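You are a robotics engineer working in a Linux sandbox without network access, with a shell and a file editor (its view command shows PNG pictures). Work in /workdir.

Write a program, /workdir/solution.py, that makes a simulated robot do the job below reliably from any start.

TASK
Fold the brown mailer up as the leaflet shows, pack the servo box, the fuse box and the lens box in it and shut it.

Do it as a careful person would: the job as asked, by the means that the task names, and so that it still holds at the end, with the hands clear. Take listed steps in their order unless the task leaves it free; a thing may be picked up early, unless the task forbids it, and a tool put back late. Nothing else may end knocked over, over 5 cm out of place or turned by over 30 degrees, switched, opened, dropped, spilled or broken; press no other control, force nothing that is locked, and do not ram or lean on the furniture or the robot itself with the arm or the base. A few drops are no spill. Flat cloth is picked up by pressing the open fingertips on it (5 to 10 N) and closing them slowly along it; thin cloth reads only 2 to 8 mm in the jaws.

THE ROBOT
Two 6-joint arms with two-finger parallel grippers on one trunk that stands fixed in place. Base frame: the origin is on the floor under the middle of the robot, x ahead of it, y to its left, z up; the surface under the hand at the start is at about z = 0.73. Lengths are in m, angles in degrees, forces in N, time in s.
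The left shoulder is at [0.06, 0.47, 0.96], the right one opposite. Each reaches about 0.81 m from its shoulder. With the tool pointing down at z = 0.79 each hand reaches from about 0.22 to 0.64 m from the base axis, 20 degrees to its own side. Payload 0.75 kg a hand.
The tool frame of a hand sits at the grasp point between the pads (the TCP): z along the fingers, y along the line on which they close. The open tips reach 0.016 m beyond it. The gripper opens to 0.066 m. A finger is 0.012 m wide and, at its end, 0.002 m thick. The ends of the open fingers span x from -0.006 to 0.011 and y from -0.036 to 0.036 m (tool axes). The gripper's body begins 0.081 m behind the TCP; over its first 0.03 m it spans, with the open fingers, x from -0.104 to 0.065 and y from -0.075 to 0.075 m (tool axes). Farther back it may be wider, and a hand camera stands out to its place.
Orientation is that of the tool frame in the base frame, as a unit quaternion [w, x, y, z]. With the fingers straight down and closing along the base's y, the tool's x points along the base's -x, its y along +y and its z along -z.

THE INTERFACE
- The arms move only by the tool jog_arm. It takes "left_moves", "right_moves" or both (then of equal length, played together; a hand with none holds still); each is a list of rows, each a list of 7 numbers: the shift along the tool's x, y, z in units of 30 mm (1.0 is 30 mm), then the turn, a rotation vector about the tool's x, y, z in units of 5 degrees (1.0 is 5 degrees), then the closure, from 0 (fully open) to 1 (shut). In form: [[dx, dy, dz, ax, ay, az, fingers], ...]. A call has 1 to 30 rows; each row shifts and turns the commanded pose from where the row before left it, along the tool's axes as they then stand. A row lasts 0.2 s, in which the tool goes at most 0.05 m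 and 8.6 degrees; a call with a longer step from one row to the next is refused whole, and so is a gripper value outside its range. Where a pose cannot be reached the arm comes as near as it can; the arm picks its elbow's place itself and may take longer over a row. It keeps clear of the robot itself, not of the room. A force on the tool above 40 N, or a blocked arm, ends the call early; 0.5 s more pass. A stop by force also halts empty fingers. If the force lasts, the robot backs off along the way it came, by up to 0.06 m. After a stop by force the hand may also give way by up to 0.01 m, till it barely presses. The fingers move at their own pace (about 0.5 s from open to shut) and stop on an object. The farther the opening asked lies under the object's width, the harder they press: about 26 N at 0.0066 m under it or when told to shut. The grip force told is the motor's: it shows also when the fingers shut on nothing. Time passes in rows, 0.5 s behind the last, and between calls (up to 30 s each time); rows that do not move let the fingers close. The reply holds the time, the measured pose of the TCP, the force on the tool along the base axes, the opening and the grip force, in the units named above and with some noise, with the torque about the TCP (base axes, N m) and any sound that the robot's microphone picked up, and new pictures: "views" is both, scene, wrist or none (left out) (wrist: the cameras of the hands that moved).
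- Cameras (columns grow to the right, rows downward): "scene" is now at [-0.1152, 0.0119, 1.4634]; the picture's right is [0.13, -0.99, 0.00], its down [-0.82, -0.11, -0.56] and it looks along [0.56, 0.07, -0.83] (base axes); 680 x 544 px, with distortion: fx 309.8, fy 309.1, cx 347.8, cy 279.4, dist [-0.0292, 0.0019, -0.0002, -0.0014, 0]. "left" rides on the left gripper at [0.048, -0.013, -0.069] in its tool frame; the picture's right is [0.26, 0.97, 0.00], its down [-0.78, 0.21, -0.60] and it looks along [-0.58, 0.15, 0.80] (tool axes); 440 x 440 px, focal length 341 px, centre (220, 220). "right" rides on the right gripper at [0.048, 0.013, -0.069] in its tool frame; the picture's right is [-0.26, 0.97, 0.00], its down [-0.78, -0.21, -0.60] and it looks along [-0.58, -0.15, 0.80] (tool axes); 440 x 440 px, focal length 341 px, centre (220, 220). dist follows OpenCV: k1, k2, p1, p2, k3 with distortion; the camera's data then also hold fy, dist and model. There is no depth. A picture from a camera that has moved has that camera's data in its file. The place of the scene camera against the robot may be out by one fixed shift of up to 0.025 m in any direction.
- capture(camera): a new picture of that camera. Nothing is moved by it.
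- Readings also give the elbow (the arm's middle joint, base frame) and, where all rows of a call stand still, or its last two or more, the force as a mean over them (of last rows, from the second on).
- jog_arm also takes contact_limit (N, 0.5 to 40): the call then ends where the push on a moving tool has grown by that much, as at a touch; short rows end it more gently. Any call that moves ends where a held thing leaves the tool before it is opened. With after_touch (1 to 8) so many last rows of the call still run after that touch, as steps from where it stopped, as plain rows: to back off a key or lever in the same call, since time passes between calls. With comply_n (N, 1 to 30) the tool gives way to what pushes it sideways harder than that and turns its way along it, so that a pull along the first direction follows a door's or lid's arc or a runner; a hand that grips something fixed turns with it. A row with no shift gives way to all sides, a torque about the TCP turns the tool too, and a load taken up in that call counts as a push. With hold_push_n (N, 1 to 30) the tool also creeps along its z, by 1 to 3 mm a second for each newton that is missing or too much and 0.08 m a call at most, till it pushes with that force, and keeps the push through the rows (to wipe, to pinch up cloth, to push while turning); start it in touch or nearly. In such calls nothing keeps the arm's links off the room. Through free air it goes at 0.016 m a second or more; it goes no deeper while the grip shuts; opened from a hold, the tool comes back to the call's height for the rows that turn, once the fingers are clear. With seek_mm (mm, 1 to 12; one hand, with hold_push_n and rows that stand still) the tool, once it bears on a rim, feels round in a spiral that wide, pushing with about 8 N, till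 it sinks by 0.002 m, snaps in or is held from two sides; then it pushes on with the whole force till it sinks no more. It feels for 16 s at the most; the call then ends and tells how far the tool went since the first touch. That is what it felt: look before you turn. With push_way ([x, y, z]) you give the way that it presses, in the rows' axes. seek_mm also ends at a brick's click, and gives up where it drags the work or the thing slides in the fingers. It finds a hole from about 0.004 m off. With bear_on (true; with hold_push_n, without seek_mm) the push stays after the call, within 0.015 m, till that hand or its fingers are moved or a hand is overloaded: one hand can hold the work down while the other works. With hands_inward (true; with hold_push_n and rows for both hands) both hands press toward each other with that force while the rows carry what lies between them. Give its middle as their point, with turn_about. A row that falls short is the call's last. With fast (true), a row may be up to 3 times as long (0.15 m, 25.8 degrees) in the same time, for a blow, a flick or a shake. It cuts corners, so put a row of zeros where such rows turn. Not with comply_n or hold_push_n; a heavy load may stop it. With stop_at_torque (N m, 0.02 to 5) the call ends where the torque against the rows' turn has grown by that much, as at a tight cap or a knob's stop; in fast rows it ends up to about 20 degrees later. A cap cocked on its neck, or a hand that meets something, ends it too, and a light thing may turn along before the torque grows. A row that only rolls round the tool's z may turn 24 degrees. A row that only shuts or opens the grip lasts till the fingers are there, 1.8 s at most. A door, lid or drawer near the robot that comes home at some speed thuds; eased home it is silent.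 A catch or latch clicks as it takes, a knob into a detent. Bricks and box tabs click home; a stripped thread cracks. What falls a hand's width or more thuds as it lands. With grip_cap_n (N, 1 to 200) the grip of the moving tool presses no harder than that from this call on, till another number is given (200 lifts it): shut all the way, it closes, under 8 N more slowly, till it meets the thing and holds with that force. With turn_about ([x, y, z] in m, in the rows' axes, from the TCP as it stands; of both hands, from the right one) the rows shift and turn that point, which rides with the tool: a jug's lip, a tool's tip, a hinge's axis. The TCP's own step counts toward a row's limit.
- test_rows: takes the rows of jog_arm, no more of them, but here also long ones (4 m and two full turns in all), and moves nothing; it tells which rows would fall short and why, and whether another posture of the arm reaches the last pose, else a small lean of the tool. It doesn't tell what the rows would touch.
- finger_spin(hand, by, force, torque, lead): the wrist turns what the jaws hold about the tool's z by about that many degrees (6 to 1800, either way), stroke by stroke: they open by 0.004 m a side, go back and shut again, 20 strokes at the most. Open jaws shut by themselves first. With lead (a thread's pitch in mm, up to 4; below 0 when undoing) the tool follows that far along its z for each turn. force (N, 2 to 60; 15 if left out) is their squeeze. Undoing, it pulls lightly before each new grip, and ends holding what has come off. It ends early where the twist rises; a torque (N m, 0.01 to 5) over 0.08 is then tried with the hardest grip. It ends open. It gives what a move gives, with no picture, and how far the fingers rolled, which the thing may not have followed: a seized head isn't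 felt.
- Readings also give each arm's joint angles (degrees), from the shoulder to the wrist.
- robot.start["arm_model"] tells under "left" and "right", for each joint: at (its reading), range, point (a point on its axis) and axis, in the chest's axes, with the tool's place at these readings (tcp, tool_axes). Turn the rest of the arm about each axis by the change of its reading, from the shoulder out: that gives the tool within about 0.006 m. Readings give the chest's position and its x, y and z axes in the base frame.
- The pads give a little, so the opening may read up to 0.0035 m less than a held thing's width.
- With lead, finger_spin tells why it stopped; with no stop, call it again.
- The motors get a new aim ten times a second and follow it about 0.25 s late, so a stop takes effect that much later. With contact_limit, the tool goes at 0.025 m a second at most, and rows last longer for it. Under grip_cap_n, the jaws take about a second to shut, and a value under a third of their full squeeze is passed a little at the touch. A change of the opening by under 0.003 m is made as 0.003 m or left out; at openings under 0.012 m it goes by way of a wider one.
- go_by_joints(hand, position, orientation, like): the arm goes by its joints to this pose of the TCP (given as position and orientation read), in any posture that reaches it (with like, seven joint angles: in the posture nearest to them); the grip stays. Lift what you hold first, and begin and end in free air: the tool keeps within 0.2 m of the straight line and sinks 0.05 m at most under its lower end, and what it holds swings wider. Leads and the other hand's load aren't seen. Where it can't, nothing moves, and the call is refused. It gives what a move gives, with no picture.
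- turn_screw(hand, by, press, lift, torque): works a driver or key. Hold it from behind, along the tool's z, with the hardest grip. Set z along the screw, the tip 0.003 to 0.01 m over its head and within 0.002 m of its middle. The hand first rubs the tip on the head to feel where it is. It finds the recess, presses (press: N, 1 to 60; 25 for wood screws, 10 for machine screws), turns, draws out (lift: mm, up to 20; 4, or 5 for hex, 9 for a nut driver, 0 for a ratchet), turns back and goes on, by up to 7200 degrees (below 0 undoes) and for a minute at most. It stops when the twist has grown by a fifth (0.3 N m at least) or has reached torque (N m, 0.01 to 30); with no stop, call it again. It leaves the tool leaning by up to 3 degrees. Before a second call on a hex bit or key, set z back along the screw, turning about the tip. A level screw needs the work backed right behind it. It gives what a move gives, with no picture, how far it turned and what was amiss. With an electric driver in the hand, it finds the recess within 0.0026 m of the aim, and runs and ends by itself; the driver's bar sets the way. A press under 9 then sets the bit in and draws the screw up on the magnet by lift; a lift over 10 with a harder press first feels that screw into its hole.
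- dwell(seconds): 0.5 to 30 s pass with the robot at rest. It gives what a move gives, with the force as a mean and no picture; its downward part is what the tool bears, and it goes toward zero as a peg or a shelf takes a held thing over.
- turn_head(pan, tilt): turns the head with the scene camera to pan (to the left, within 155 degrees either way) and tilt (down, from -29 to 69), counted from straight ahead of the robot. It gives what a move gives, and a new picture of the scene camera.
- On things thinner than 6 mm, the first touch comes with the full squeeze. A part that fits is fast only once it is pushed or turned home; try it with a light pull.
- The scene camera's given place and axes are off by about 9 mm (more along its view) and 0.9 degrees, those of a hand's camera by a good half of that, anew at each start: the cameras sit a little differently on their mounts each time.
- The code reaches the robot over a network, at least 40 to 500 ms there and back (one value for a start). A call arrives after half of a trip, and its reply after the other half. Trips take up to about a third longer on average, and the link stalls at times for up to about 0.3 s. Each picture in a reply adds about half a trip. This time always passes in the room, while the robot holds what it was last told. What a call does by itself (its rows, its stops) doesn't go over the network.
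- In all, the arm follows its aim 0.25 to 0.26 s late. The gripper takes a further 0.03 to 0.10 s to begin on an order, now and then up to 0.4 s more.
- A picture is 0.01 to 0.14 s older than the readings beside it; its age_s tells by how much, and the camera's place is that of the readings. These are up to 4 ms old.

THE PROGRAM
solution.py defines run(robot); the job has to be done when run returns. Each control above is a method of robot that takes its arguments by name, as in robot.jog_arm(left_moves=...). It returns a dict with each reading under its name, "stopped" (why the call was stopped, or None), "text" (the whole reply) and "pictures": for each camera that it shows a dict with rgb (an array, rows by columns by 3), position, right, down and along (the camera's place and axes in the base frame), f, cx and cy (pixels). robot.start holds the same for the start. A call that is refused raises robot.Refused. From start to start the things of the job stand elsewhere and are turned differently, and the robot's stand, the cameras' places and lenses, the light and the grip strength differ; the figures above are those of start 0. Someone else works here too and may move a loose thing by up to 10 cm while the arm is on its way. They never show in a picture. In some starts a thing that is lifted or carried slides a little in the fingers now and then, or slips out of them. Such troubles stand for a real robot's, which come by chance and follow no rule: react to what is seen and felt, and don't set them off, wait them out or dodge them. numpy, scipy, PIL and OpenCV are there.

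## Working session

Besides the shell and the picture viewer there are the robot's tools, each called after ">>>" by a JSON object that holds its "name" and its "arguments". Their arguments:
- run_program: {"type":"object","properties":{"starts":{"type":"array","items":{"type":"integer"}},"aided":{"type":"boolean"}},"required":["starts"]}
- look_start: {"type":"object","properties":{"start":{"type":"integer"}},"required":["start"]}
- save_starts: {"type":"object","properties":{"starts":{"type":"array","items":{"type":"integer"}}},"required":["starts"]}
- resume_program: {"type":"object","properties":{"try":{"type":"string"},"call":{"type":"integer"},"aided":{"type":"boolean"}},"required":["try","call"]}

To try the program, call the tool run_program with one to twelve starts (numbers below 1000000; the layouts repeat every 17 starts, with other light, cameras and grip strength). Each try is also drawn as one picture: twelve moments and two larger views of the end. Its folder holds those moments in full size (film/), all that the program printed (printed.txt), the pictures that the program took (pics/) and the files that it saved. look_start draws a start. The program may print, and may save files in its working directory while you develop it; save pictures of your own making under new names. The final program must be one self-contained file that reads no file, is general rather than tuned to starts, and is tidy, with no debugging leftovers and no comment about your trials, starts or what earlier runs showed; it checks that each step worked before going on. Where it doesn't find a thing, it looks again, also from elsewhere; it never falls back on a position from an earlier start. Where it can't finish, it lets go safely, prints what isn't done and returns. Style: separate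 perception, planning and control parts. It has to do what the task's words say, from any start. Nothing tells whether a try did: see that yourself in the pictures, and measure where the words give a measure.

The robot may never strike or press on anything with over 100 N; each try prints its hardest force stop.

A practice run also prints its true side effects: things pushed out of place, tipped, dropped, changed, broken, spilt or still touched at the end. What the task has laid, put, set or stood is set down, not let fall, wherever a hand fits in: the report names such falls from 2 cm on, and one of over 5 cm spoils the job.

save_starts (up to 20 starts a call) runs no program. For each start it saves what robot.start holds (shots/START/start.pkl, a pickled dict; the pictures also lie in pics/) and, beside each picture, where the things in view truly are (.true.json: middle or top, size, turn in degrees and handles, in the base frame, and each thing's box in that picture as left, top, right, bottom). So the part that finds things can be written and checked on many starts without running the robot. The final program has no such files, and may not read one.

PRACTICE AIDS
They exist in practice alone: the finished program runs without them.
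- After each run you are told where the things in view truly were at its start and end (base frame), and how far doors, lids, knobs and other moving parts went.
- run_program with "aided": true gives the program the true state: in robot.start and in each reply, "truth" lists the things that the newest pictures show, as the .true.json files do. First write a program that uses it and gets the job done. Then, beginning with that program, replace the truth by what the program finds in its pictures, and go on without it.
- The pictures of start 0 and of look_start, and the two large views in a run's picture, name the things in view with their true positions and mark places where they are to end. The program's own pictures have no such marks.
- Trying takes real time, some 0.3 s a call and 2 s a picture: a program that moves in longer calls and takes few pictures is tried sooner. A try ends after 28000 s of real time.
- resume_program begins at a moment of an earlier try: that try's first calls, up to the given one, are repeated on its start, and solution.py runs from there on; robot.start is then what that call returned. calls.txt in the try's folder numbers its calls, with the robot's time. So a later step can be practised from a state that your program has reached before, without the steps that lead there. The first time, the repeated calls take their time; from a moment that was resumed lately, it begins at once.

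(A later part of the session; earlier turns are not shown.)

```bash
cd /workdir; awk '/== 743/{f=1} f' runs/105_start52/log.txt | cut -c1-190 | head -150
```

```text
== 743 t=1641 STEP shut the lid M374,-30,-1 f=90 b=90 t=59 lw=103 lo=90 lt=93 li=86 rw=103 rt=89 ri=90
== 743 t=1641 fold the lid part M374,-30,-1 f=90 b=90 t=59 lw=103 lo=90 lt=93 li=86 rw=103 rt=89 ri=90
== 743 t=1641 fold the lid part M374,-30,-1 f=90 b=90 t=59 lw=103 lo=90 lt=93 li=86 rw=103 rt=89 ri=90
#744 bear_on/approach/travel l:-95,162,63 e-92,7,-44 F0,-1,2 w30.0/0 | M374,-30,-1 f=90 b=90 t=59 lw=103 lo=90 lt=93 li=86 rt=89 ri=90
#745 bear_on/approach/travel l:-1,145,111 e-1,-0,-2 F1,-0,3 w30.0/0 | M374,-30,-1 f=90 b=90 t=59 lw=103 lo=90 lt=93 li=86 rw=103 rt=89 ri=90
#747 LOOK hold_wall/bear_on/approach left 1.1s dP7.1,2.6,0.8 t=55~1(59)! 
#748 hold_wall/bear_on/approach l:-2,95,58 e-2,-2,-1 F-4,3,3 w30.0/0 | M374,-30,-1 f=90 b=90 t=59 lw=103 lo=90 lt=93 li=86 rw=103 rt=89 ri=90
#749 hold_wall/bear_on/land l:2,97,50 e-0,-2,-0 F-4,2,3 w30.0/0 | M374,-30,-1 f=90 b=90 t=59 lw=103 lo=90 lt=93 li=86 rw=103 rt=89 ri=90
#750 hold_wall/bear_on/press l:3,99,47 e1,-0,-3 F3,-2,10 w31.6/5 | M374,-30,-1 f=90 b=90 t=59 lw=103 lo=90 lt=93 li=86 rw=103 rt=89 ri=90
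#751 hold_wall/bear_on/press l:4,99,46 e1,0,-4 F-2,-1,21 w33.3/11 | M374,-30,-1 f=90 b=90 t=59 lw=103 lo=90 lt=95 li=86 rw=103 rt=89 ri=90
#752 crease_lid/approach/travel r:56,18,230 e-0,-1,3 F-8,-5,-0 w4.0/0 | M374,-30,-1 f=90 b=90 t=59 lw=103 lo=90 lt=95 li=86 rw=103 rt=89 ri=90
#754 LOOK crease/crease_lid/approach right 1.2s dP8.3,1.6,0.4 t=56~1(59)! 
#755 crease/crease_lid/approach r:54,29,190 e-2,-1,-0 F0,0,3 w4.0/0 | M374,-30,-1 f=90 b=90 t=59 lw=103 lo=90 lt=95 li=86 rw=103 rt=89 ri=90
#756 shut/crease/crease_lid r:51,29,183 e-0,-1,-0 F9,7,-1 w4.0/0 | M374,-30,-1 f=90 b=90 t=59 lw=103 lo=90 lt=95 li=86 rw=103 rt=89 ri=90
#757 shut/crease/crease_lid r:17,28,172 e-7,-2,-3 F7,6,2 w3.9/0 | M374,-30,-1 f=90 b=91 l=15 t=63 lw=103 lo=90 lt=95 li=85 rw=103 rt=89 ri=90
#758 shut/crease/crease_lid r:-5,27,161 e-4,-3,-3 F7,8,0 w3.9/0 | M374,-30,-1 f=90 b=91 l=27 t=63 lw=103 lo=90 lt=95 li=85 rw=103 rt=89 ri=90
#759 shut/crease/crease_lid r:-25,26,142 e0,-3,-2 F0,-0,6 w3.9/0 | M374,-30,-1 f=90 b=91 l=40 t=71 lw=103 lo=90 lt=95 li=85 rw=103 rt=89 ri=90
#760 shut/crease/crease_lid r:-44,26,118 e0,-4,-1 F-1,2,4 w3.6/0 | M374,-30,-1 f=90 b=91 l=55 t=65 lw=103 lo=90 lt=95 li=85 rw=103 rt=89 ri=90
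#761 shut/crease/crease_lid r:-55,26,94 e0,-4,-1 F-2,2,5 w3.5/0 | M374,-30,-1 f=90 b=91 l=68 t=65 lw=103 lo=90 lt=95 li=85 rw=103 rt=89 ri=90
#762 shut/crease/crease_lid r:-58,27,76 e2,-3,-0 F-4,-5,5 w3.7/0 | M374,-30,-1 f=90 b=90 l=79 t=65 lw=103 lo=90 lt=95 li=85 rw=103 rt=89 ri=90
#763 crease/crease_lid/wait | M375,-30,-1 f=90 b=90 l=79 t=64 lw=103 lo=90 lt=95 li=85 rw=103 rt=89 ri=90
#764 shut/crease/crease_lid r:-25,27,151 e0,-3,1 F-0,1,-4 w4.0/0 | M375,-30,-1 f=90 b=90 l=48 t=59 lw=103 lo=90 lt=95 li=85 rw=103 rt=89 ri=90
#765 crease/crease_lid/retire r:-31,18,188 e0,-3,2 F5,7,-1 w4.0/0 | M375,-30,-1 f=90 b=90 l=48 t=59 lw=103 lo=90 lt=95 li=85 rw=103 rt=89 ri=90
#766 measure/visit_vantage/travel r:-9,26,179 e-0,-0,2 F-6,-6,-0 w65.5/0 | M375,-30,-1 f=90 b=90 l=48 t=59 lw=103 lo=90 lt=95 li=85 rw=103 rt=89 ri=91
#768 LOOK shut/crease/measure right 5.4s dP7.5,1.9,0.3 
#769 measure/visit_vantage/travel r:20,-7,171 e0,-2,1 F3,1,2 w65.5/0 | M375,-30,-1 f=90 b=90 l=48 t=59 lw=103 lo=90 lt=95 li=85 rw=103 rt=89 ri=91
#771 LOOK shut/crease/measure right 7.1s dP7.5,2.0,0.2 
#772 shut/hold_wall/retire l:-0,148,101 e-1,-0,-3 F4,-3,-5 w29.3/0 | M375,-29,-1 b=90 l=48 t=59 lw=103 lo=90 lt=95 li=85 rbe=90 rw=103 rt=89 ri=91
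#773 bear_on/approach/travel l:-3,144,110 e-3,-2,-3 F1,-0,-4 w29.3/0 | M375,-29,-1 b=90 l=48 t=59 lw=103 lo=90 lt=95 li=85 rbe=90 rw=103 rt=89 ri=91
#775 LOOK hold_wall/bear_on/approach left 1.1s dP7.7,1.8,0.2 
#776 hold_wall/bear_on/approach l:-3,96,56 e-3,-1,-2 F-4,4,3 w29.3/0 | M375,-29,-1 f=90 b=90 l=48 t=59 lw=103 lo=90 lt=95 li=85 rw=103 ro=90 rt=89 ri=91
#777 hold_wall/bear_on/land l:2,96,48 e-1,-2,-2 F-4,3,4 w29.3/0 | M375,-29,-1 f=90 b=90 l=48 t=59 lw=103 lo=90 lt=95 li=85 rw=103 ro=90 rt=89 ri=91
#778 hold_wall/bear_on/press l:2,97,46 e-0,-1,-4 F1,-2,10 w31.0/6 | M375,-29,-1 f=90 b=90 l=48 t=59 lw=103 lo=90 lt=95 li=85 rw=103 ro=90 rt=89 ri=91
#779 hold_wall/bear_on/press l:1,103,35 e-2,4,-15 F0,-4,13 w31.1/7 | M374,-19,-1,t10 f=90 b=90 l=47 t=59 lw=102 lo=90 lt=95 li=85 rw=103 ro=90 rt=89 ri=91
#780 shut/hold_wall/retire l:2,146,104 e-0,-1,-1 F4,-4,-4 w29.3/0 | M374,-17,-1 f=90 b=90 l=45 t=59 lw=103 lo=90 lt=95 li=85 rw=102 ro=90 rt=89 ri=91
#781 bear_on/approach/travel l:-2,143,110 e-2,-1,-2 F4,-1,-5 w29.3/0 | M374,-17,-1 f=90 b=90 l=45 t=59 lw=103 lo=90 lt=95 li=85 rw=102 ro=90 rt=89 ri=91
#783 LOOK hold_wall/bear_on/approach left 1.1s dP18.0,3.0,-0.1 l=48~1(45)! t=58~5 lw=100~1(103)! rw=104~5 
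#784 bear_on/approach/travel l:-0,145,111 e-0,1,-1 F-5,2,2 w29.3/0 | M374,-17,-1 b=90 l=45 t=59 lw=103 lo=90 lt=95 li=85 rw=102 ro=90 rt=89 ri=91
#786 LOOK hold_wall/bear_on/approach left 1.1s dP16.1,3.7,0.1 l=51~1(45)! FALSE t=58~7 rw=104~7 
#787 hold_wall/bear_on/approach l:-4,94,57 e-4,-1,-1 F-3,3,4 w29.3/0 | M374,-17,-1 f=90 b=90 l=45 t=59 lw=103 lo=90 lt=95 li=85 rw=102 rt=89 ri=91
#788 hold_wall/bear_on/land l:3,94,49 e-1,-1,-1 F-4,2,4 w29.3/0 | M374,-17,-1 f=90 b=90 l=45 t=59 lw=103 lo=90 lt=95 li=85 rw=102 rt=89 ri=91
#789 hold_wall/bear_on/press l:3,96,47 e-0,-0,-3 F-0,-2,9 w31.0/5 | M374,-17,-1 f=90 b=90 l=45 t=59 lw=103 lo=90 lt=95 li=85 rw=102 rt=89 ri=91
#790 hold_wall/bear_on/press l:2,102,32 e-2,6,-17 F-1,-0,14 w30.7/5 | M374,-10,-1,t18 f=90 b=90 l=44 t=59 lw=103 lo=90 lt=95 li=85 rw=102 ro=90 rt=89 ri=91
#791 shut/hold_wall/retire l:5,145,103 e1,0,-2 F5,-2,-5 w29.3/0 | M374,-6,-2 b=90 l=43 t=59 lw=103 lo=90 lt=95 li=85 rw=102 ro=90 rt=89 ri=91
#792 bear_on/approach/travel l:-1,142,111 e-1,0,-1 F6,-3,-5 w29.3/0 | M374,-6,-2 b=90 l=43 t=59 lw=103 lo=90 lt=95 li=85 rw=102 ro=90 rt=89 ri=91
#794 LOOK hold_wall/bear_on/approach left 2.9s dP18.4,3.4,0.2 l=49~1(43)! FALSE t=58~9 rw=104~9 
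#795 hold_wall/bear_on/approach l:-2,93,57 e-2,-0,-1 F-3,3,3 w29.3/0 | M374,-6,-2 f=90 b=90 l=43 t=59 lw=103 lo=90 lt=95 li=85 rw=102 rt=89 ri=91
#796 hold_wall/bear_on/land l:1,92,50 e-1,-1,0 F-3,2,3 w29.3/0 | M374,-6,-2 f=90 b=90 l=43 t=59 lw=103 lo=90 lt=95 li=85 rw=102 rt=89 ri=91
#797 hold_wall/bear_on/press l:2,94,46 e-0,1,-4 F1,-2,10 w30.8/5 | M374,-6,-2 f=90 b=90 l=43 t=59 lw=103 lo=90 lt=95 li=85 rw=102 rt=89 ri=91
#798 hold_wall/bear_on/press l:-0,100,31 e-2,6,-18 F1,-3,14 w31.4/6 | M374,-1,-2,t18 f=90 b=90 l=43 t=59 lw=104 lo=90 lt=95 li=85 rw=102 ro=90 rt=89 ri=91
While trying to fold the lid part: the finger does not stay on the side wall.
#799 recover/let_go/grip l:1,94,49 e-1,1,-1 F2,-0,-4 w41.3/0 | M378,3,-5 f=90 b=90 l=38 t=59 lw=109 lo=90 lt=95 li=85 rw=102 rt=89 ri=91
#800 recover/let_go l:-0,95,61 e-2,2,-1 F4,-3,-5 w41.3/0 | M378,1,-5 f=90 b=90 l=38 t=59 lw=108 lo=90 lt=95 li=85 rw=102 rt=89 ri=91
#801 recover/let_go/back_out l:1,143,95 e-1,1,-1 F4,-3,-5 w41.3/0 | M378,1,-5 b=90 l=38 t=59 lw=103 lo=90 lt=95 li=85 rw=102 ro=90 rt=89 ri=91
#802 recover/let_go/travel l:-132,397,212 e2,-2,-1 F4,-2,0 w66.0/0 | M378,1,-5 f=90 b=90 l=38 t=59 lw=103 lt=95 li=85 rw=102 ro=90 rt=89 ri=91
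#803 recover/let_go/jump | M378,1,-5 f=90 b=90 l=38 t=59 lw=103 lt=95 li=85 rw=102 ro=90 rt=89 ri=91
#804 recover/let_go/grip r:10,-33,166 e0,-3,-3 F-0,-1,-0 w65.5/0 | M378,1,-5 f=90 b=90 l=38 t=59 lw=103 lt=95 li=85 rw=102 ro=90 rt=89 ri=91
#805 recover/let_go r:12,-33,184 e1,-3,2 F-1,0,-3 w65.5/0 | M378,1,-5 f=90 b=90 l=38 t=59 lw=103 lt=95 li=85 rw=102 ro=90 rt=89 ri=91
#806 recover/let_go/back_out r:28,-78,217 e0,-2,0 F8,4,-2 w65.5/0 | M378,1,-5 f=90 b=90 l=38 t=59 lw=103 rw=102 ro=90 rt=89 ri=91
#807 recover/let_go/travel r:-115,-401,216 e-0,-0,3 F5,2,-0 w65.5/0 | M378,1,-5 lw=103 lt=95 rw=102 rt=89
#808 recover/let_go/jump | M378,1,-5 lw=103 lt=95 rw=102 ro=90 rt=89
#809 LOOK recover  1.1s dP9.6,1.7,0.3 t=58~9 rw=104~9 
#810 measure/visit_vantage/travel l:-45,168,213 e-47,50,11 F-4,4,0 w66.0/0 | M378,1,-5 f=90 b=90 l=38 t=59 lw=103 lo=90 lt=95 li=85 rw=102 rt=89
#811 measure/visit_vantage/travel l:9,122,204 e0,0,0 F-5,2,0 w66.0/0 | M378,1,-5 f=90 b=90 l=38 t=59 lw=103 lo=90 lt=95 li=85 rw=102 rt=89 ri=91
#813 LOOK recover/measure left 5.1s dP7.9,2.4,0.1 lw=100~2(103)! rw=104~10 
#814 measure/visit_vantage/travel l:-7,6,202 e-1,1,-0 F-7,6,0 w66.0/0 | M378,1,-5 f=90 b=90 l=38 t=59 lw=103 lo=90 lt=95 li=85 rw=102 rt=89 ri=91
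#816 LOOK recover/measure left 6.5s dP7.7,2.8,0.1 lw=100~2(103)! rw=104~10 
#817 recover/go_home/travel l:-136,361,217 e13,-23,4 F4,-3,1 w66.0/0 | M378,1,-5 lw=103 lo=90 lt=95 rw=102 rt=89
#818 recover/go_home/travel l:-150,383,215 e0,-2,2 F3,-2,1 w66.0/0 | M378,1,-5 lw=103 lt=95 rw=102 ro=90 rt=89
#819 measure/visit_vantage/travel r:73,-117,89 e1,-0,1 F-8,-5,1 w65.5/0 | M378,1,-5 f=90 b=90 l=38 t=59 lw=103 rw=102 ro=90 rt=89 ri=91
#821 LOOK recover/measure right 3.5s dP7.0,2.6,0.3 lw=100~2(103)! 
#822 measure/visit_vantage/travel r:39,-117,130 e-2,0,1 F5,5,-2 w65.5/0 | M378,1,-5 f=90 b=90 l=38 t=59 lw=103 rw=102 ro=90 rt=89 ri=91
#824 LOOK recover/measure right 3.7s dP7.3,2.6,0.4 lw=100~2(103)! 
#825 recover/go_home/travel r:-4,-320,188 e83,85,-25 F6,3,0 w65.5/0 | M378,1,-5 t=59 rw=102 ro=90 rt=89 ri=91
#826 recover/go_home/travel r:-86,-411,213 e-2,1,-0 F5,2,1 w65.5/0 | M378,1,-5 lw=103 lo=90 lt=95 rw=102 rt=89
== 826 t=1832 fold the lid part M378,1,-5 lw=103 lo=90 lt=95 rw=102 rt=89
#827 bear_on/approach/travel l:1,146,111 e1,-0,-2 F-4,2,3 w30.0/0 | M378,1,-5 f=90 b=90 l=38 t=59 lw=103 lo=90 lt=95 li=85 rw=102 rt=89
#829 LOOK hold_wall/bear_on/approach left 0.9s dP7.7,3.1,0.3 
#830 hold_wall/bear_on/approach l:-2,95,58 e-2,-1,-1 F-4,3,4 w30.0/0 | M378,1,-5 f=90 b=90 l=38 t=59 lw=103 lo=90 lt=95 li=85 rw=102 rt=89 ri=91
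#831 hold_wall/bear_on/land l:1,97,51 e-1,-1,1 F-5,2,4 w30.0/0 | M378,1,-5 f=90 b=90 l=38 t=59 lw=103 lo=90 lt=95 li=85 rw=102 rt=89 ri=91
#832 hold_wall/bear_on/press l:1,100,47 e-1,2,-3 F1,-2,10 w31.5/5 | M378,1,-5 f=90 b=90 l=38 t=59 lw=103 lo=90 lt=95 li=85 rw=102 rt=89 ri=91
#833 hold_wall/bear_on/press l:1,101,46 e-0,2,-4 F-0,-2,21 w33.0/9 | M378,1,-5 f=90 b=90 l=38 t=59 lw=103 lo=90 lt=95 li=85 rw=102 rt=89 ri=91
While trying to fold the lid part: the right arm cannot reach [0.4 0.  0.9].
#834 recover/let_go/grip l:1,99,52 e-1,1,2 F1,-0,-4 w43.1/0 | M378,2,-5 f=90 b=90 l=39 t=59 lw=103 lo=90 lt=94 li=85 rw=102 rt=89 ri=91
#835 recover/let_go l:-0,99,62 e-2,1,-0 F4,-4,-5 w43.1/0 | M378,2,-5 f=90 b=90 l=39 t=59 lw=103 lo=90 lt=94 li=85 rw=102 rt=89 ri=91
#836 recover/let_go/back_out l:2,148,97 e0,1,0 F4,-3,-4 w43.1/0 | M378,2,-5 f=90 b=90 l=39 t=59 lw=103 lo=90 lt=94 li=85 rw=102
#837 recover/let_go/travel l:-148,384,214 e1,-1,1 F4,-1,1 w66.0/0 | M378,2,-5 lw=103 lo=90 lt=94 rw=102 rt=89
#838 recover/let_go/jump | M378,2,-5 lw=103 lo=90 lt=94 rw=102 rt=89
#839 recover/let_go/travel r:-87,-413,212 e-3,-1,-1 F2,1,-1 w65.5/0 | M378,2,-5 lw=103 lo=90 lt=94 rw=102 rt=89
#840 recover/let_go/jump | M378,2,-5 lw=103 lt=94 rw=102 ro=90 rt=89
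#841 LOOK recover  1.3s dP10.7,2.0,0.4 l=70~16 t=74~11 lw=103~4 rw=102~4 
#842 measure/visit_vantage/travel l:-44,50,133 e-2,-2,-1 F-6,8,0 w66.0/0 | M378,2,-5 f=90 b=90 l=42 t=59 lw=103 lo=90 lt=94 li=85 rw=102 rt=89 ri=91
#844 LOOK recover/measure left 6.3s dP8.8,3.2,0.1 l=54~1(42)! FALSE t=74~1(59)! FALSE lw=100~1(103)! rw=102~4 
#845 measure/visit_vantage/travel l:-17,-17,164 e-4,8,-1 F-0,-2,2 w66.0/0 | M378,2,-5 f=90 b=90 l=42 t=59 lw=103 lt=94 li=85 rw=102 ro=90 rt=89 ri=91
#846 measure/visit_vantage/travel l:-10,-27,168 e2,-1,2 F-3,2,2 w66.0/0 | M378,2,-5 f=90 b=90 l=42 t=59 lw=103 lt=94 li=85 rw=102 ro=90 rt=89 ri=91
#848 LOOK recover/measure left 6.4s dP8.2,3.2,-0.0 rw=102~4 
#849 recover/go_home/travel l:-147,385,215 e3,0,2 F5,-2,1 w66.0/0 | M378,2,-5 lw=103 lt=94 rw=102 ro=90 rt=89
== 849 t=1886 fold the lid part M378,2,-5 lw=103 lt=94 rw=102 ro=90 rt=89
#850 bear_on/approach/travel l:0,147,111 e1,1,-1 F-4,2,2 w30.0/0 | M378,2,-5 f=90 b=90 l=42 t=59 lw=103 lo=90 lt=94 li=85 rw=102 rt=89
#852 LOOK hold_wall/bear_on/approach left 0.9s dP7.3,3.2,0.1 rw=102~4 
#853 hold_wall/bear_on/approach l:-2,95,57 e-2,-2,-1 F-4,3,3 w30.0/0 | M378,2,-5 f=90 b=90 l=42 t=59 lw=103 lo=90 lt=94 li=85 rw=102 rt=89 ri=91
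#854 hold_wall/bear_on/land l:1,98,50 e-1,-1,0 F-4,2,4 w30.0/0 | M378,2,-5 f=90 b=90 l=42 t=59 lw=103 lo=90 lt=94 li=85 rw=102 rt=89 ri=91
#855 hold_wall/bear_on/press l:1,100,47 e-1,0,-3 F0,-2,8 w31.5/5 | M378,2,-5 f=90 b=90 l=42 t=59 lw=103 lo=90 lt=94 li=85 rw=102 rt=89 ri=91
#856 hold_wall/bear_on/press l:1,100,46 e-1,0,-4 F-4,2,24 w32.8/11 | M378,2,-5 f=90 b=90 l=42 t=59 lw=103 lo=90 lt=94 li=85 rw=102 rt=89 ri=91
While trying to fold the lid part: the right arm cannot reach [0.4 0.  0.9].
#857 recover/let_go/grip l:3,101,51 e1,1,1 F-0,-0,-4 w42.8/0 | M378,1,-5 f=90 b=90 l=42 t=59 lw=103 lo=90 lt=94 li=85 rw=102 rt=89 ri=91
#858 recover/let_go l:0,102,61 e-1,3,-1 F1,-1,-6 w42.8/0 | M378,1,-5 f=90 b=90 l=42 t=59 lw=103 lo=90 lt=94 li=85 rw=102 rt=89 ri=91
#859 recover/let_go/back_out l:0,149,95 e-2,1,-1 F5,-2,-4 w42.8/0 | M378,1,-5 f=90 b=90 l=42 t=59 lw=103 lo=90 lt=94 li=85 rw=102
#860 recover/let_go/travel l:-151,384,212 e-2,0,-1 F4,-2,1 w65.8/0 | M378,1,-5 lw=103 lt=94 rw=102 ro=90 rt=89
#861 recover/let_go/jump | M378,1,-5 lw=103 lt=94 rw=102 ro=90 rt=89
#862 recover/let_go/travel r:-83,-414,213 e-0,-0,-0 F-5,-0,-2 w65.5/0 | M378,1,-5 lw=103 lt=94 rw=102 rt=89
#863 recover/let_go/jump | M378,1,-5 lw=103 lt=94 rw=102 ro=90 rt=89
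#864 LOOK recover  1.3s dP15.1,2.5,0.4 l=81~14 t=75~10 lw=102~4 rw=102~4 
#865 measure/visit_vantage/travel l:-46,51,132 e-3,-1,0 F-6,7,1 w65.8/0 | M378,1,-5 f=90 b=90 l=42 t=59 lw=103 lo=90 lt=94 li=85 rw=102 rt=89 ri=91
#867 LOOK recover/measure left 9.6s dP16.5,2.0,-0.1 l=78~15(42)! t=75~10(59)! lw=102~4 rw=102~4 unseen {'left'} missed ['l']
#868 measure/visit_vantage/travel l:-46,-20,127 e5,5,0 F4,-7,-2 w65.7/0 | M374,37,102 f=90 b=91 l=60 t=28 lw=103 lo=90 lt=94 li=85 rw=102 rt=89 ri=91
#869 measure/visit_vantage/travel l:-49,-26,129 e0,0,2 F5,-6,-3 w65.8/0 | M371,31,104 f=90 b=91 l=58 t=28 lw=103 lo=90 lt=94 li=85 rw=102 rt=89 ri=91
#871 LOOK recover/measure left 17.1s dP15.1,-26.3,-108.8 l=41~0(58)! FALSE t=60~1(28)! FALSE rw=102~6 unseen {'scene'} missed ['l', 't', 'f', 'ro', 'lo']
#872 measure/visit_vantage/travel l:-2,-25,187 e1,1,0 F-3,4,1 w65.8/0 | M371,30,104 f=90 b=91 l=48 t=28 lfe=90 lw=102 lo=90 lt=94 li=85 rw=102 ro=90 rt=89
#874 LOOK recover/measure left 28.6s dP8.7,-1.5,-179.9 l=-7~0(48)! FALSE t=32~17(28)! lw=102~6 rw=102~6 missed ['l', 'rw']
#875 measure/visit_vantage/travel l:9,59,251 e-34,-37,-7 F10,-8,2 w65.8/0 | M371,30,104 f=90 b=91 l=48 t=28 lw=102 lo=90 lt=94 rw=102 ro=90 rt=89
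#876 measure/visit_vantage/travel l:-19,105,259 e-0,2,0 F8,-6,0 w65.8/0 | M371,30,104 f=90 b=91 l=48 t=28 lw=102 lo=90 lt=94 rw=102 ro=90 rt=89
#878 LOOK recover/measure left 27.7s dP15.1,-25.9,-108.7 l=41~0(48)! FALSE t=60~1(28)! FALSE rw=102~6 unseen {'scene'} missed ['l', 'b', 't', 'f', 'ro']
#879 recover/go_home/travel l:-28,282,256 e111,-111,43 F6,-3,1 w65.8/0 | M371,30,104 f=90 b=91 l=48 t=28 lw=102 lo=90 lt=94 rw=102 ro=90 rt=89
#880 recover/go_home/travel l:-151,385,214 e-1,0,1 F4,-1,0 w65.8/0 | M371,30,104 b=91 l=48 t=28 lw=102 lt=94 rw=102
RESULT STOPPED in shut the lid: could not fold the lid part t=2032 cpu=462 M371,30,104 b=91 l=48 t=28 lw=102 lt=94 rw=102
```

```bash
cd /workdir; grep -n -E 'SIGHT|lens' runs/105_start129/log.txt | cut -c1-200 | head -40; cat src/d_table.py; sed -n 1,215p src/n_job.py
```

```text
34:#46 SIGHT check_boxes/find_box/inspect right servo True 332,-233,114 true 341,-228,739,113
37:#50 SIGHT check_boxes/find_box/inspect left fuse True 516,152,12 true 520,158,739,13
40:#54 SIGHT check_boxes/find_box/inspect right lens False  true 235,292,739,-89
43:#57 SIGHT check_boxes/find_box/inspect right lens True 317,-379,88 true 235,292,739,-89
46:#59 SIGHT park/transfer/pick right servo True 332,-234,112 true 341,-228,739,113
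57:#70 SIGHT make_room/park/transfer right servo True 526,-230,90 true 534,-220,739,90
81:#98 SIGHT make_room/check_boxes/inspect right servo True 525,-228,90 true 534,-220,739,90
83:#100 SIGHT make_room/check_boxes/inspect right lens False  true 235,292,739,-89
85:#102 SIGHT make_room/check_boxes/inspect right lens False  true 235,292,739,-89
89:#107 SIGHT check_boxes/find_box/inspect right lens False  true 235,292,739,-89
92:#110 SIGHT check_boxes/find_box/inspect right lens True 316,-379,88 true 235,292,739,-89
134:#163 SIGHT make_room/check_boxes/inspect right lens False  true 235,292,739,-89
136:#165 SIGHT make_room/check_boxes/inspect right lens False  true 235,292,739,-89
139:#169 SIGHT check_boxes/find_box/inspect right lens False  true 235,292,739,-89
142:#172 SIGHT check_boxes/find_box/inspect right lens True 316,-379,88 true 235,292,739,-89
233:#269 SIGHT make_room/check_boxes/inspect right lens False  true 235,292,739,-89
235:#271 SIGHT make_room/check_boxes/inspect right lens False  true 235,292,739,-89
240:#277 SIGHT check_boxes/find_box/inspect right lens False  true 235,292,739,-89
243:#280 SIGHT check_boxes/find_box/inspect right lens True 316,-378,88 true 235,292,739,-89
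590:#622 SIGHT pack/transfer/pick right servo True 527,-229,90 true 534,-220,739,90
602:#634 SIGHT pack/transfer right servo True 392,-69,0 true 397,-64,742,180
608:#639 SIGHT pack/transfer/pick left fuse True 516,152,12 true 520,158,739,13
621:#652 SIGHT pack/transfer left fuse True 412,-12,88 true 418,-7,742,89
622:== 652 t=1622 pack the lens box M389,-31,1 f=89 b=89 lo=90 lt=91 li=88 ro=90 rt=87 ri=92
627:#657 SIGHT pack/transfer/pick right lens False  true 235,292,739,-89
630:#661 SIGHT pick/find_box/inspect right lens False  true 235,292,739,-89
633:#664 SIGHT pick/find_box/inspect right lens True 316,-379,88 true 235,292,739,-89
634:== 664 t=1666 pack the lens box M389,-31,1 b=89 rbe=90 ro=90 rt=87 ri=92
637:#667 SIGHT pack/transfer/pick right lens False  true 235,292,739,-89
640:#671 SIGHT pick/find_box/inspect right lens False  true 235,292,739,-89
643:#674 SIGHT pick/find_box/inspect right lens True 316,-378,88 true 235,292,739,-89
644:== 674 t=1697 pack the lens box M389,-31,1 b=89 rbe=90 ro=90 rt=87 ri=92
646:#676 SIGHT pack/transfer/pick right lens False  true 235,292,739,-89
649:#680 SIGHT pick/find_box/inspect right lens False  true 235,292,739,-89
652:#683 SIGHT pick/find_box/inspect right lens True 316,-378,88 true 235,292,739,-89
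653:== 683 t=1726 pack the lens box M389,-31,1 b=89 rbe=90 ro=90 rt=87 ri=92
656:#686 SIGHT pack/transfer/pick right lens False  true 235,292,739,-89
659:#690 SIGHT pick/find_box/inspect right lens False  true 235,292,739,-89
662:#693 SIGHT pick/find_box/inspect right lens True 316,-379,88 true 235,292,739,-89
663:== 693 t=1757 pack the lens box M389,-31,1 b=89 rbe=90 ro=90 rt=87 ri=92


Bay = namedtuple("Bay", "right left far clearings")
Box = namedtuple("Box", "name place yaw")
BOX_SIZE = {"servo": vec(58, 36, 18) * MM, "fuse": vec(50, 34, 18) * MM, "lens": vec(44, 36, 18) * MM}
BOX_HEIGHT = 18 * MM


def survey_bay(belief, view):
    """The working place: from the table's right edge to the yellow line, and up to the leaflet's foot."""
    grid, camera = TableMap(3 * MM), belief.camera(view)
    seen = grid.sample(camera, 1 - robot_mask(belief, view), 0) > 0.99
    red, green, blue = np.moveaxis(np.log(grid.sample(camera, view.smooth, 0) + 4), 2, 0)
    plain = seen & ~(grid.sample(camera, card_mask(view), 0) > 0)
    near = (grid.xs < 0.56)[:, None]
    yellow = (plain & near & (green - blue > 0.5) & (red - green < 0.25)).sum(0) * (grid.ys > belief.x[1])
    steps = np.abs(np.roll(green, 2, 1) - np.roll(green, -2, 1)) * (plain & np.roll(plain, 3, 1) & np.roll(plain, -3, 1))
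    edge = (np.minimum(steps, 0.3) * near).sum(0) * (grid.ys < belief.x[1] - 0.15) * (grid.ys > -0.48)
    if yellow.max() < 15 or edge.max() < 2:
        return None
    right, left = grid.ys[edge.argmax()], grid.ys[yellow > 0.7 * yellow.max()].min() + 5 * MM
    middle = (grid.ys > right + 0.08) & (grid.ys < left - 0.12)
    rise = (np.roll(green, -3, 0) - green > 0.08) & plain & np.roll(plain, -3, 0)
    foot = np.flatnonzero((rise[:, middle].mean(1) > 0.4) & (grid.xs > 0.5))
    return Bay(right, left, grid.xs[foot[0]], []) if len(foot) else None


def key_colour(name, colours):
    """Where the colour that marks a box is: the servo's blue, the fuse label's red, the lens box's black."""
    red, green, blue = np.moveaxis(np.log(colours + 4), -1, 0)
    if name == "servo":
        return (blue - red > 0.55) & (blue > np.log(60))
    if name == "fuse":
        return (red - green > 0.14) & (red - green > 0.72 * (red - blue))
    grey = (np.abs(red - blue) < 0.25) & (colours[..., 1] > 0)
    return grey & (green < np.percentile(green[grey], 85) - np.log(2)) if grey.any() else grey


def spot_boxes(belief, view, name, bay):
    """Places in and just beside the bay where a patch of the box's colour is."""
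    grid, camera = TableMap(2 * MM, (0.15, bay.right - 0.01), (bay.far - 0.15, bay.left - bay.right + 0.11)), belief.camera(view)
    height = 0.8 * BOX_HEIGHT
    colours = grid.sample(camera, view.smooth, height)
    patches = key_colour(name, colours) & (grid.sample(camera, 1 - robot_mask(belief, view, 0), height) > 0.99)
    patches = cv2.morphologyEx(patches.astype(np.uint8), cv2.MORPH_CLOSE, np.ones((5, 5), np.uint8))
    _, _, stats, centres = cv2.connectedComponentsWithStats(patches)
    smallest, largest = (12, 350) if name == "fuse" else (70, 1100)
    return [grid.places[0, 0] + grid.cell * centre[::-1] for (_, _, width, length, area), centre in zip(stats, centres)
            if smallest < area < largest and 4 < min(width, length) and max(width, length) < 48]


def fit_box(belief, view, name, near, base=0.0, reach=28):
    """The box whose top best matches a hand's view within `reach` mm of a place, or None; it stands at height `base`."""
    length, width = np.round(BOX_SIZE[name][:2] / MM).astype(int)
    half, camera = reach + 42, belief.camera(view)
    grid = TableMap(MM, near[:2] - half * MM, [(2 * half + 1.5) * MM] * 2)
    colours = grid.sample(camera, view.smooth, base + BOX_HEIGHT)
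    ranges = cast_rays(belief.frames(), camera.position, grid.points(base + BOX_HEIGHT).reshape(-1, 3))[0]
    hidden = grown((ranges < 1).reshape(colours.shape[:2]).astype(np.uint8), 2)
    if hidden[np.linalg.norm(grid.places - near[:2], axis=2) < 25 * MM].mean() > 0.08:
        return None
    seen = grid.sample(camera, 1 - robot_mask(belief, view, 0), base + BOX_HEIGHT) > 0.99 + hidden
    key = key_colour(name, colours)
    white = ~key_colour("lens", colours) & (np.ptp(np.log(colours + 4), axis=2) < 0.2)
    layers = np.dstack([np.log(colours[..., ::2] + 8), seen, white if name == "fuse" else key]).astype(np.float32)
    inner = np.zeros((length + 1, width + 1), np.float32)
    inner[2:-2, 2:-2], inner[4:-4, 4:-4] = 1, 0
    ends, flanks = np.zeros_like(inner), np.zeros_like(inner)
    ends[[0, -1], 2:-2], flanks[2:-2, [0, -1]] = 1, 1
    best = (0,)
    for yaw in np.arange(0, 180, 1.5):
        turned = cv2.warpAffine(layers, cv2.getRotationMatrix2D((half, half), -yaw, 1), seen.shape)
        score = 0
        for axis, sides in ((0, ends), (1, flanks)):
            step = np.abs(np.roll(turned, 1, axis) - np.roll(turned, -1, axis))[..., :2].max(2)
            strength = np.where(turned[..., 2] > 0.99, step / (step + 0.06), 0.3).astype(np.float32)
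            score += cv2.matchTemplate(strength, sides / sides.sum(), cv2.TM_CCORR) / 3
        score += cv2.matchTemplate(turned[..., 3].copy(), inner / inner.sum(), cv2.TM_CCORR) / 3
        cell = np.unravel_index(score.argmax(), score.shape)
        best = max(best, (score[cell], yaw, cell[0] + length / 2 - half, cell[1] + width / 2 - half))
    score, yaw, along, across = best
    box = Box(name, vec(*near[:2], TABLE + base) + rot(Z, yaw) @ vec(along, across, 0) * MM, yaw)
    top = np.all(np.abs((grid.places - box.place[:2]) @ rot(Z, yaw)[:2, :2]) < BOX_SIZE[name][:2] / 2 - 2 * MM, 2)
    marked = key[top].mean()
    labelled = 0.05 < marked < 0.5 if name == "fuse" else 0.4 < marked < 0.95
    return box if score > 0.74 and labelled and seen[top].mean() > 0.8 else None


# ----------------------------------------------------------------------------
# The job, step by step
# ----------------------------------------------------------------------------

class Job(Boxes):
    vain_nips = 0  # how many nips in a row have slipped off; the next one bears down harder for each

    @property
    def lead(self):
        return lead_hand(self.bay)

    @property
    def helper(self):
        return OTHER[self.lead]

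    def steps(self):
        return [("find the mailer and calibrate the arms", self.get_bearings),
                ("lay the blank out within reach", self.lay_out),
                ("lift the edges of the side walls", self.lift_side_edges),
                ("raise the back wall", self.raise_back),
                ("raise the front wall", self.raise_front),
                ("turn the ears in", self.turn_ears),
                ("fold and lock one side wall", self.fold_first_side),
                ("fold and lock the other side wall", self.fold_second_side),
                ("pack the boxes", self.pack_boxes),
                ("bend the tuck and the wings", self.bend_flaps),
                ("shut the lid", self.shut_lid)]

    def reach_fold(self, hinge, least, act, tries=3):
        self.ensure(f"fold the {hinge} part", lambda: self.belief.knows(hinge) and self.belief.fold(hinge) >= least, act, tries)

    def get_bearings(self):
        for hand in SIDE:
            self.rig.jump(hand, home(hand))
        for head in (None, (0, 56), (12, 62), (-12, 50)):
            if head:
                self.rig.call("turn_head", pan=head[0], tilt=head[1])
            view = self.view("scene")
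            fit = search_mailer(self.belief, view)
            self.bay = survey_bay(fit.belief, view) if trusted(fit) and fit.score > 40 else None
            if self.bay:
                break
        else:
            raise Failure("the mailer and its bay are not to be seen")
        self.belief.adopt(fit.belief)
        self.ensure("calibrate the arms", lambda: all(self.belief.spread(ZEROS[hand])[3:].max() < 0.012 for hand in SIDE),
                    lambda: self.calibrate(CALIBRATION_VIEWS))
        self.bay = survey_bay(self.belief, self.view("scene")) or self.bay

    def calibrate(self, views):
        """Learns the arms' and cameras' errors by looking at the flat blank in many attitudes."""
        for hand in SIDE:
            for *angles, (u, v), distance in views:
                pose = vantage_near(self.obstacles(hand), self.belief.point(u, SIDE[hand] * v, 0), distance, *angles)
                if pose is not None:
                    with contextlib.suppress(NoWay):
                        self.travel(hand, pose, hold=2)
                        self.look(hand, slip=0)
                        self.belief.adopt(fit_fingers(self.belief, self.last_views[hand]))
            self.go_home(hand)

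    def lay_out(self):
        flat, upright = work_places(self.bay)

        def make_room():
            self.make_room(swept_room(self.belief, flat) + work_room(self.bay, flat, FLAT_WORK_ROOM),
                           work_room(self.bay, upright, UPRIGHT_WORK_ROOM))

        def tow():
            make_room()
            self.tow(flat)

        self.ensure("tow the blank", lambda: lies_at(self.belief, flat, 8 * MM, 3), tow, tries=5)
        self.calibrate(WORKING_VIEWS)
        self.belief.end_calibration()
        make_room()

    def nip(self, hand, nip):
        """Spans a low panel with the jaws and rolls the hand over the inner finger, which creases the panel up."""
        rig = self.rig

        def pose(roll, opening=FULL_OPENING):
            return shifted(nip_pose(self.belief, nip, roll, opening), aside)

        def pinching(rolls):
            return [pose(roll, rig.opening(hand))._replace(grip=1.0) for roll in rolls]

        self.approach(hand, lambda: shifted(nip_pose(self.belief, nip, NIP_LEVEL), 8 * MM * Z), back=0.04)
        hinge, before = self.belief.axes @ PANELS[nip.panel].axis, self.belief.fold(nip.panel)
        aside, push = -(rig.lag(hand) @ hinge) * hinge, nip.push + min(3 * self.vain_nips, 8)
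        with self.folding({nip.panel: (before + 13, 9)}):
            rig.land(hand, nip_pose(self.belief, nip, NIP_LEVEL))
            rig.press(hand, push, nip.finger)
            level = np.degrees(np.arcsin(unit(rig.tip(hand, -nip.finger) - rig.tip(hand, nip.finger))[2])) - 0.7
            rig.go(hand, pose(NIP_LEVEL, FULL_OPENING - (nip.gap + 3) * MM), hold=1)
            rig.go(hand, *pinching([level]), hold=5, grip_cap_n=nip.squeeze)
            span = rig.opening(hand)
            rig.go(hand, *pinching(np.linspace(level, nip.roll, 7)[1:]), step_angle=8.3, hold=2, grip_cap_n=nip.squeeze)
            if rig.opening(hand) > 0.85 * span:
                rig.exert(hand, -Z * nip.push * 0.7, nip.finger)
                rig.go(hand, *pinching(nip.roll - vec(7, 15, 22)), grip_cap_n=6)
                off = shifted(pose(nip.roll - 22), 3 * MM * Z)
            else:
                off = shifted(rig.goal(hand), 8 * MM * Z)._replace(grip=grip_for(rig.opening(hand) / MM + 10))
            rig.exert(hand, 0)
            rig.go(hand, off, shifted(pose(8), 0.018 * Z), step_angle=5, **FREE_GRIP)
        self.measure(hand, [nip.panel], least=1)
        self.vain_nips = self.vain_nips + 1 if self.belief.fold(nip.panel) < before + 3 else 0

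    def lift_edge(self, hand, part, least):
        def act():
            self.go_home(OTHER[hand])
            self.nip(hand, nip_for(hand, part))

        self.reach_fold(nip_for(hand, part).panel, least, act, tries=5)

    def lift_side_edges(self):
        for hand in (self.helper, self.lead):
            self.lift_edge(hand, "inner", 17)

    def raise_back(self):
        hand, wing = self.lead, self.lead + " wing"

        def by_the_wing():
            self.lift_edge(hand, "wing", 13)
            self.anchor(self.helper)
            with self.folding({"back": (48, 15), "lid": (1, 3), "tuck": (0, 2), wing: (15, 8)}):
                self.swing_back_up(hand)
            self.measure(hand, ["back", "lid", wing])

        def by_the_tuck():
            self.anchor(self.helper)
            with self.folding({"back": (80, 6), "lid": (1, 3), "tuck": (0, 3)}):
                self.bend(hand, "back", 146, lambda angle: back_push_pose(self.belief, hand, angle), "tuck", 1.25, 20)
            self.measure(hand, ["back", "lid", "tuck"])

        self.reach_fold("back", 30, by_the_wing)
        self.reach_fold("back", 76, by_the_tuck)

    def swing_back_up(self, hand):
        """Slides a finger under a wing, grips it, and swings the lid and the back wall up by it."""
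        rig = self.rig

        def hold(back, grip=1.0):
            return wing_hold_pose(self.belief, hand, back, grip)

        self.approach(hand, lambda: scoop_pose(self.belief, hand, 145))
        rig.go(hand, scoop_pose(self.belief, hand, 112), hold(0, 0.0), step=0.006)
        rig.go(hand, *(hold(0, grip) for grip in np.linspace(0.1, 0.9, 9)))
        rig.go(hand, hold(0), hold=3, grip_cap_n=14)
        for angles in (np.linspace(8, 102, 12), np.linspace(92, 60, 4)):
            rig.go(hand, *map(hold, angles), step=0.012)
        rig.grip(hand, 0.6, **FREE_GRIP)
        rig.back_out(hand, 0.05)

    def put_in_place(self):
        """Brings the mailer to the place where its walls are folded, or at least near it."""
        place = work_places(self.bay)[1]
        move = self.drag if self.lead + " outer" in self.belief.settled else self.tow
        try:
            self.ensure("tow the mailer", lambda: lies_at(self.belief, place, 12 * MM, 4), lambda: move(place))
        except Failure:
            if not lies_at(self.belief, place, 30 * MM, 10):
                raise

    def keep_in_place(self, hand):
        self.put_in_place()
        self.anchor(hand)

    def raise_front(self):
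        hand, nip = self.lead, nip_for(self.lead, "front")

        def lift():
            self.keep_in_place(self.helper)
            self.nip(hand, nip_for(hand, "flat front") if self.belief.fold("front") < 7 else nip)

        def curl():
            self.keep_in_place(self.helper)
            with self.folding({"front": (80, 8)}):
                self.curl_front(hand, nip)
            self.retire(hand)
            self.measure(hand, ["front"])

        room = work_room(self.bay, work_places(self.bay)[1], UPRIGHT_WORK_ROOM)
        self.go_home(hand)
        self.make_room(room, room)
        self.reach_fold("front", 17, lift, tries=7)
        self.reach_fold("front", 62, curl)

    def curl_front(self, hand, nip):
        """Turns the nipped front wall right over with the outer finger, so that it stays up."""
        rig, inward, finger = self.rig, self.belief.axes @ X, TIP - 0.02 * nip.finger * Y

        def pose(angle):
            return curl_pose(self.belief, nip, start, angle)

        start = self.belief.fold("front")
        self.approach(hand, lambda: shifted(pose(start), -6 * MM * inward))
        rig.exert(hand, 3 * inward, at=finger)
        rig.go(hand, pose(start), hold=1)
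        angles = [start] + [angle for angle in (43, 64, 90, 111, 139) if angle > start + 4]
        for first, last in zip(angles, angles[1:]):
            force = 4 * inward if last <= 90 else 5 * inner_normal(self.belief, "front", {"front": last})
            rig.exert(hand, force, at=finger)
            rig.go(hand, *map(pose, np.linspace(first, last, 4)[1:]), step=0.005)
        rig.wait(10)
        rig.exert(hand, 0)
        rig.go(hand, *map(pose, (125, 110, 95, 80)), shifted(pose(76), -6 * MM * inward), step=0.008)

    def turn_ear(self, hand, wall, least=80):
        ear = f"{hand} {wall} ear"

        def act():
```

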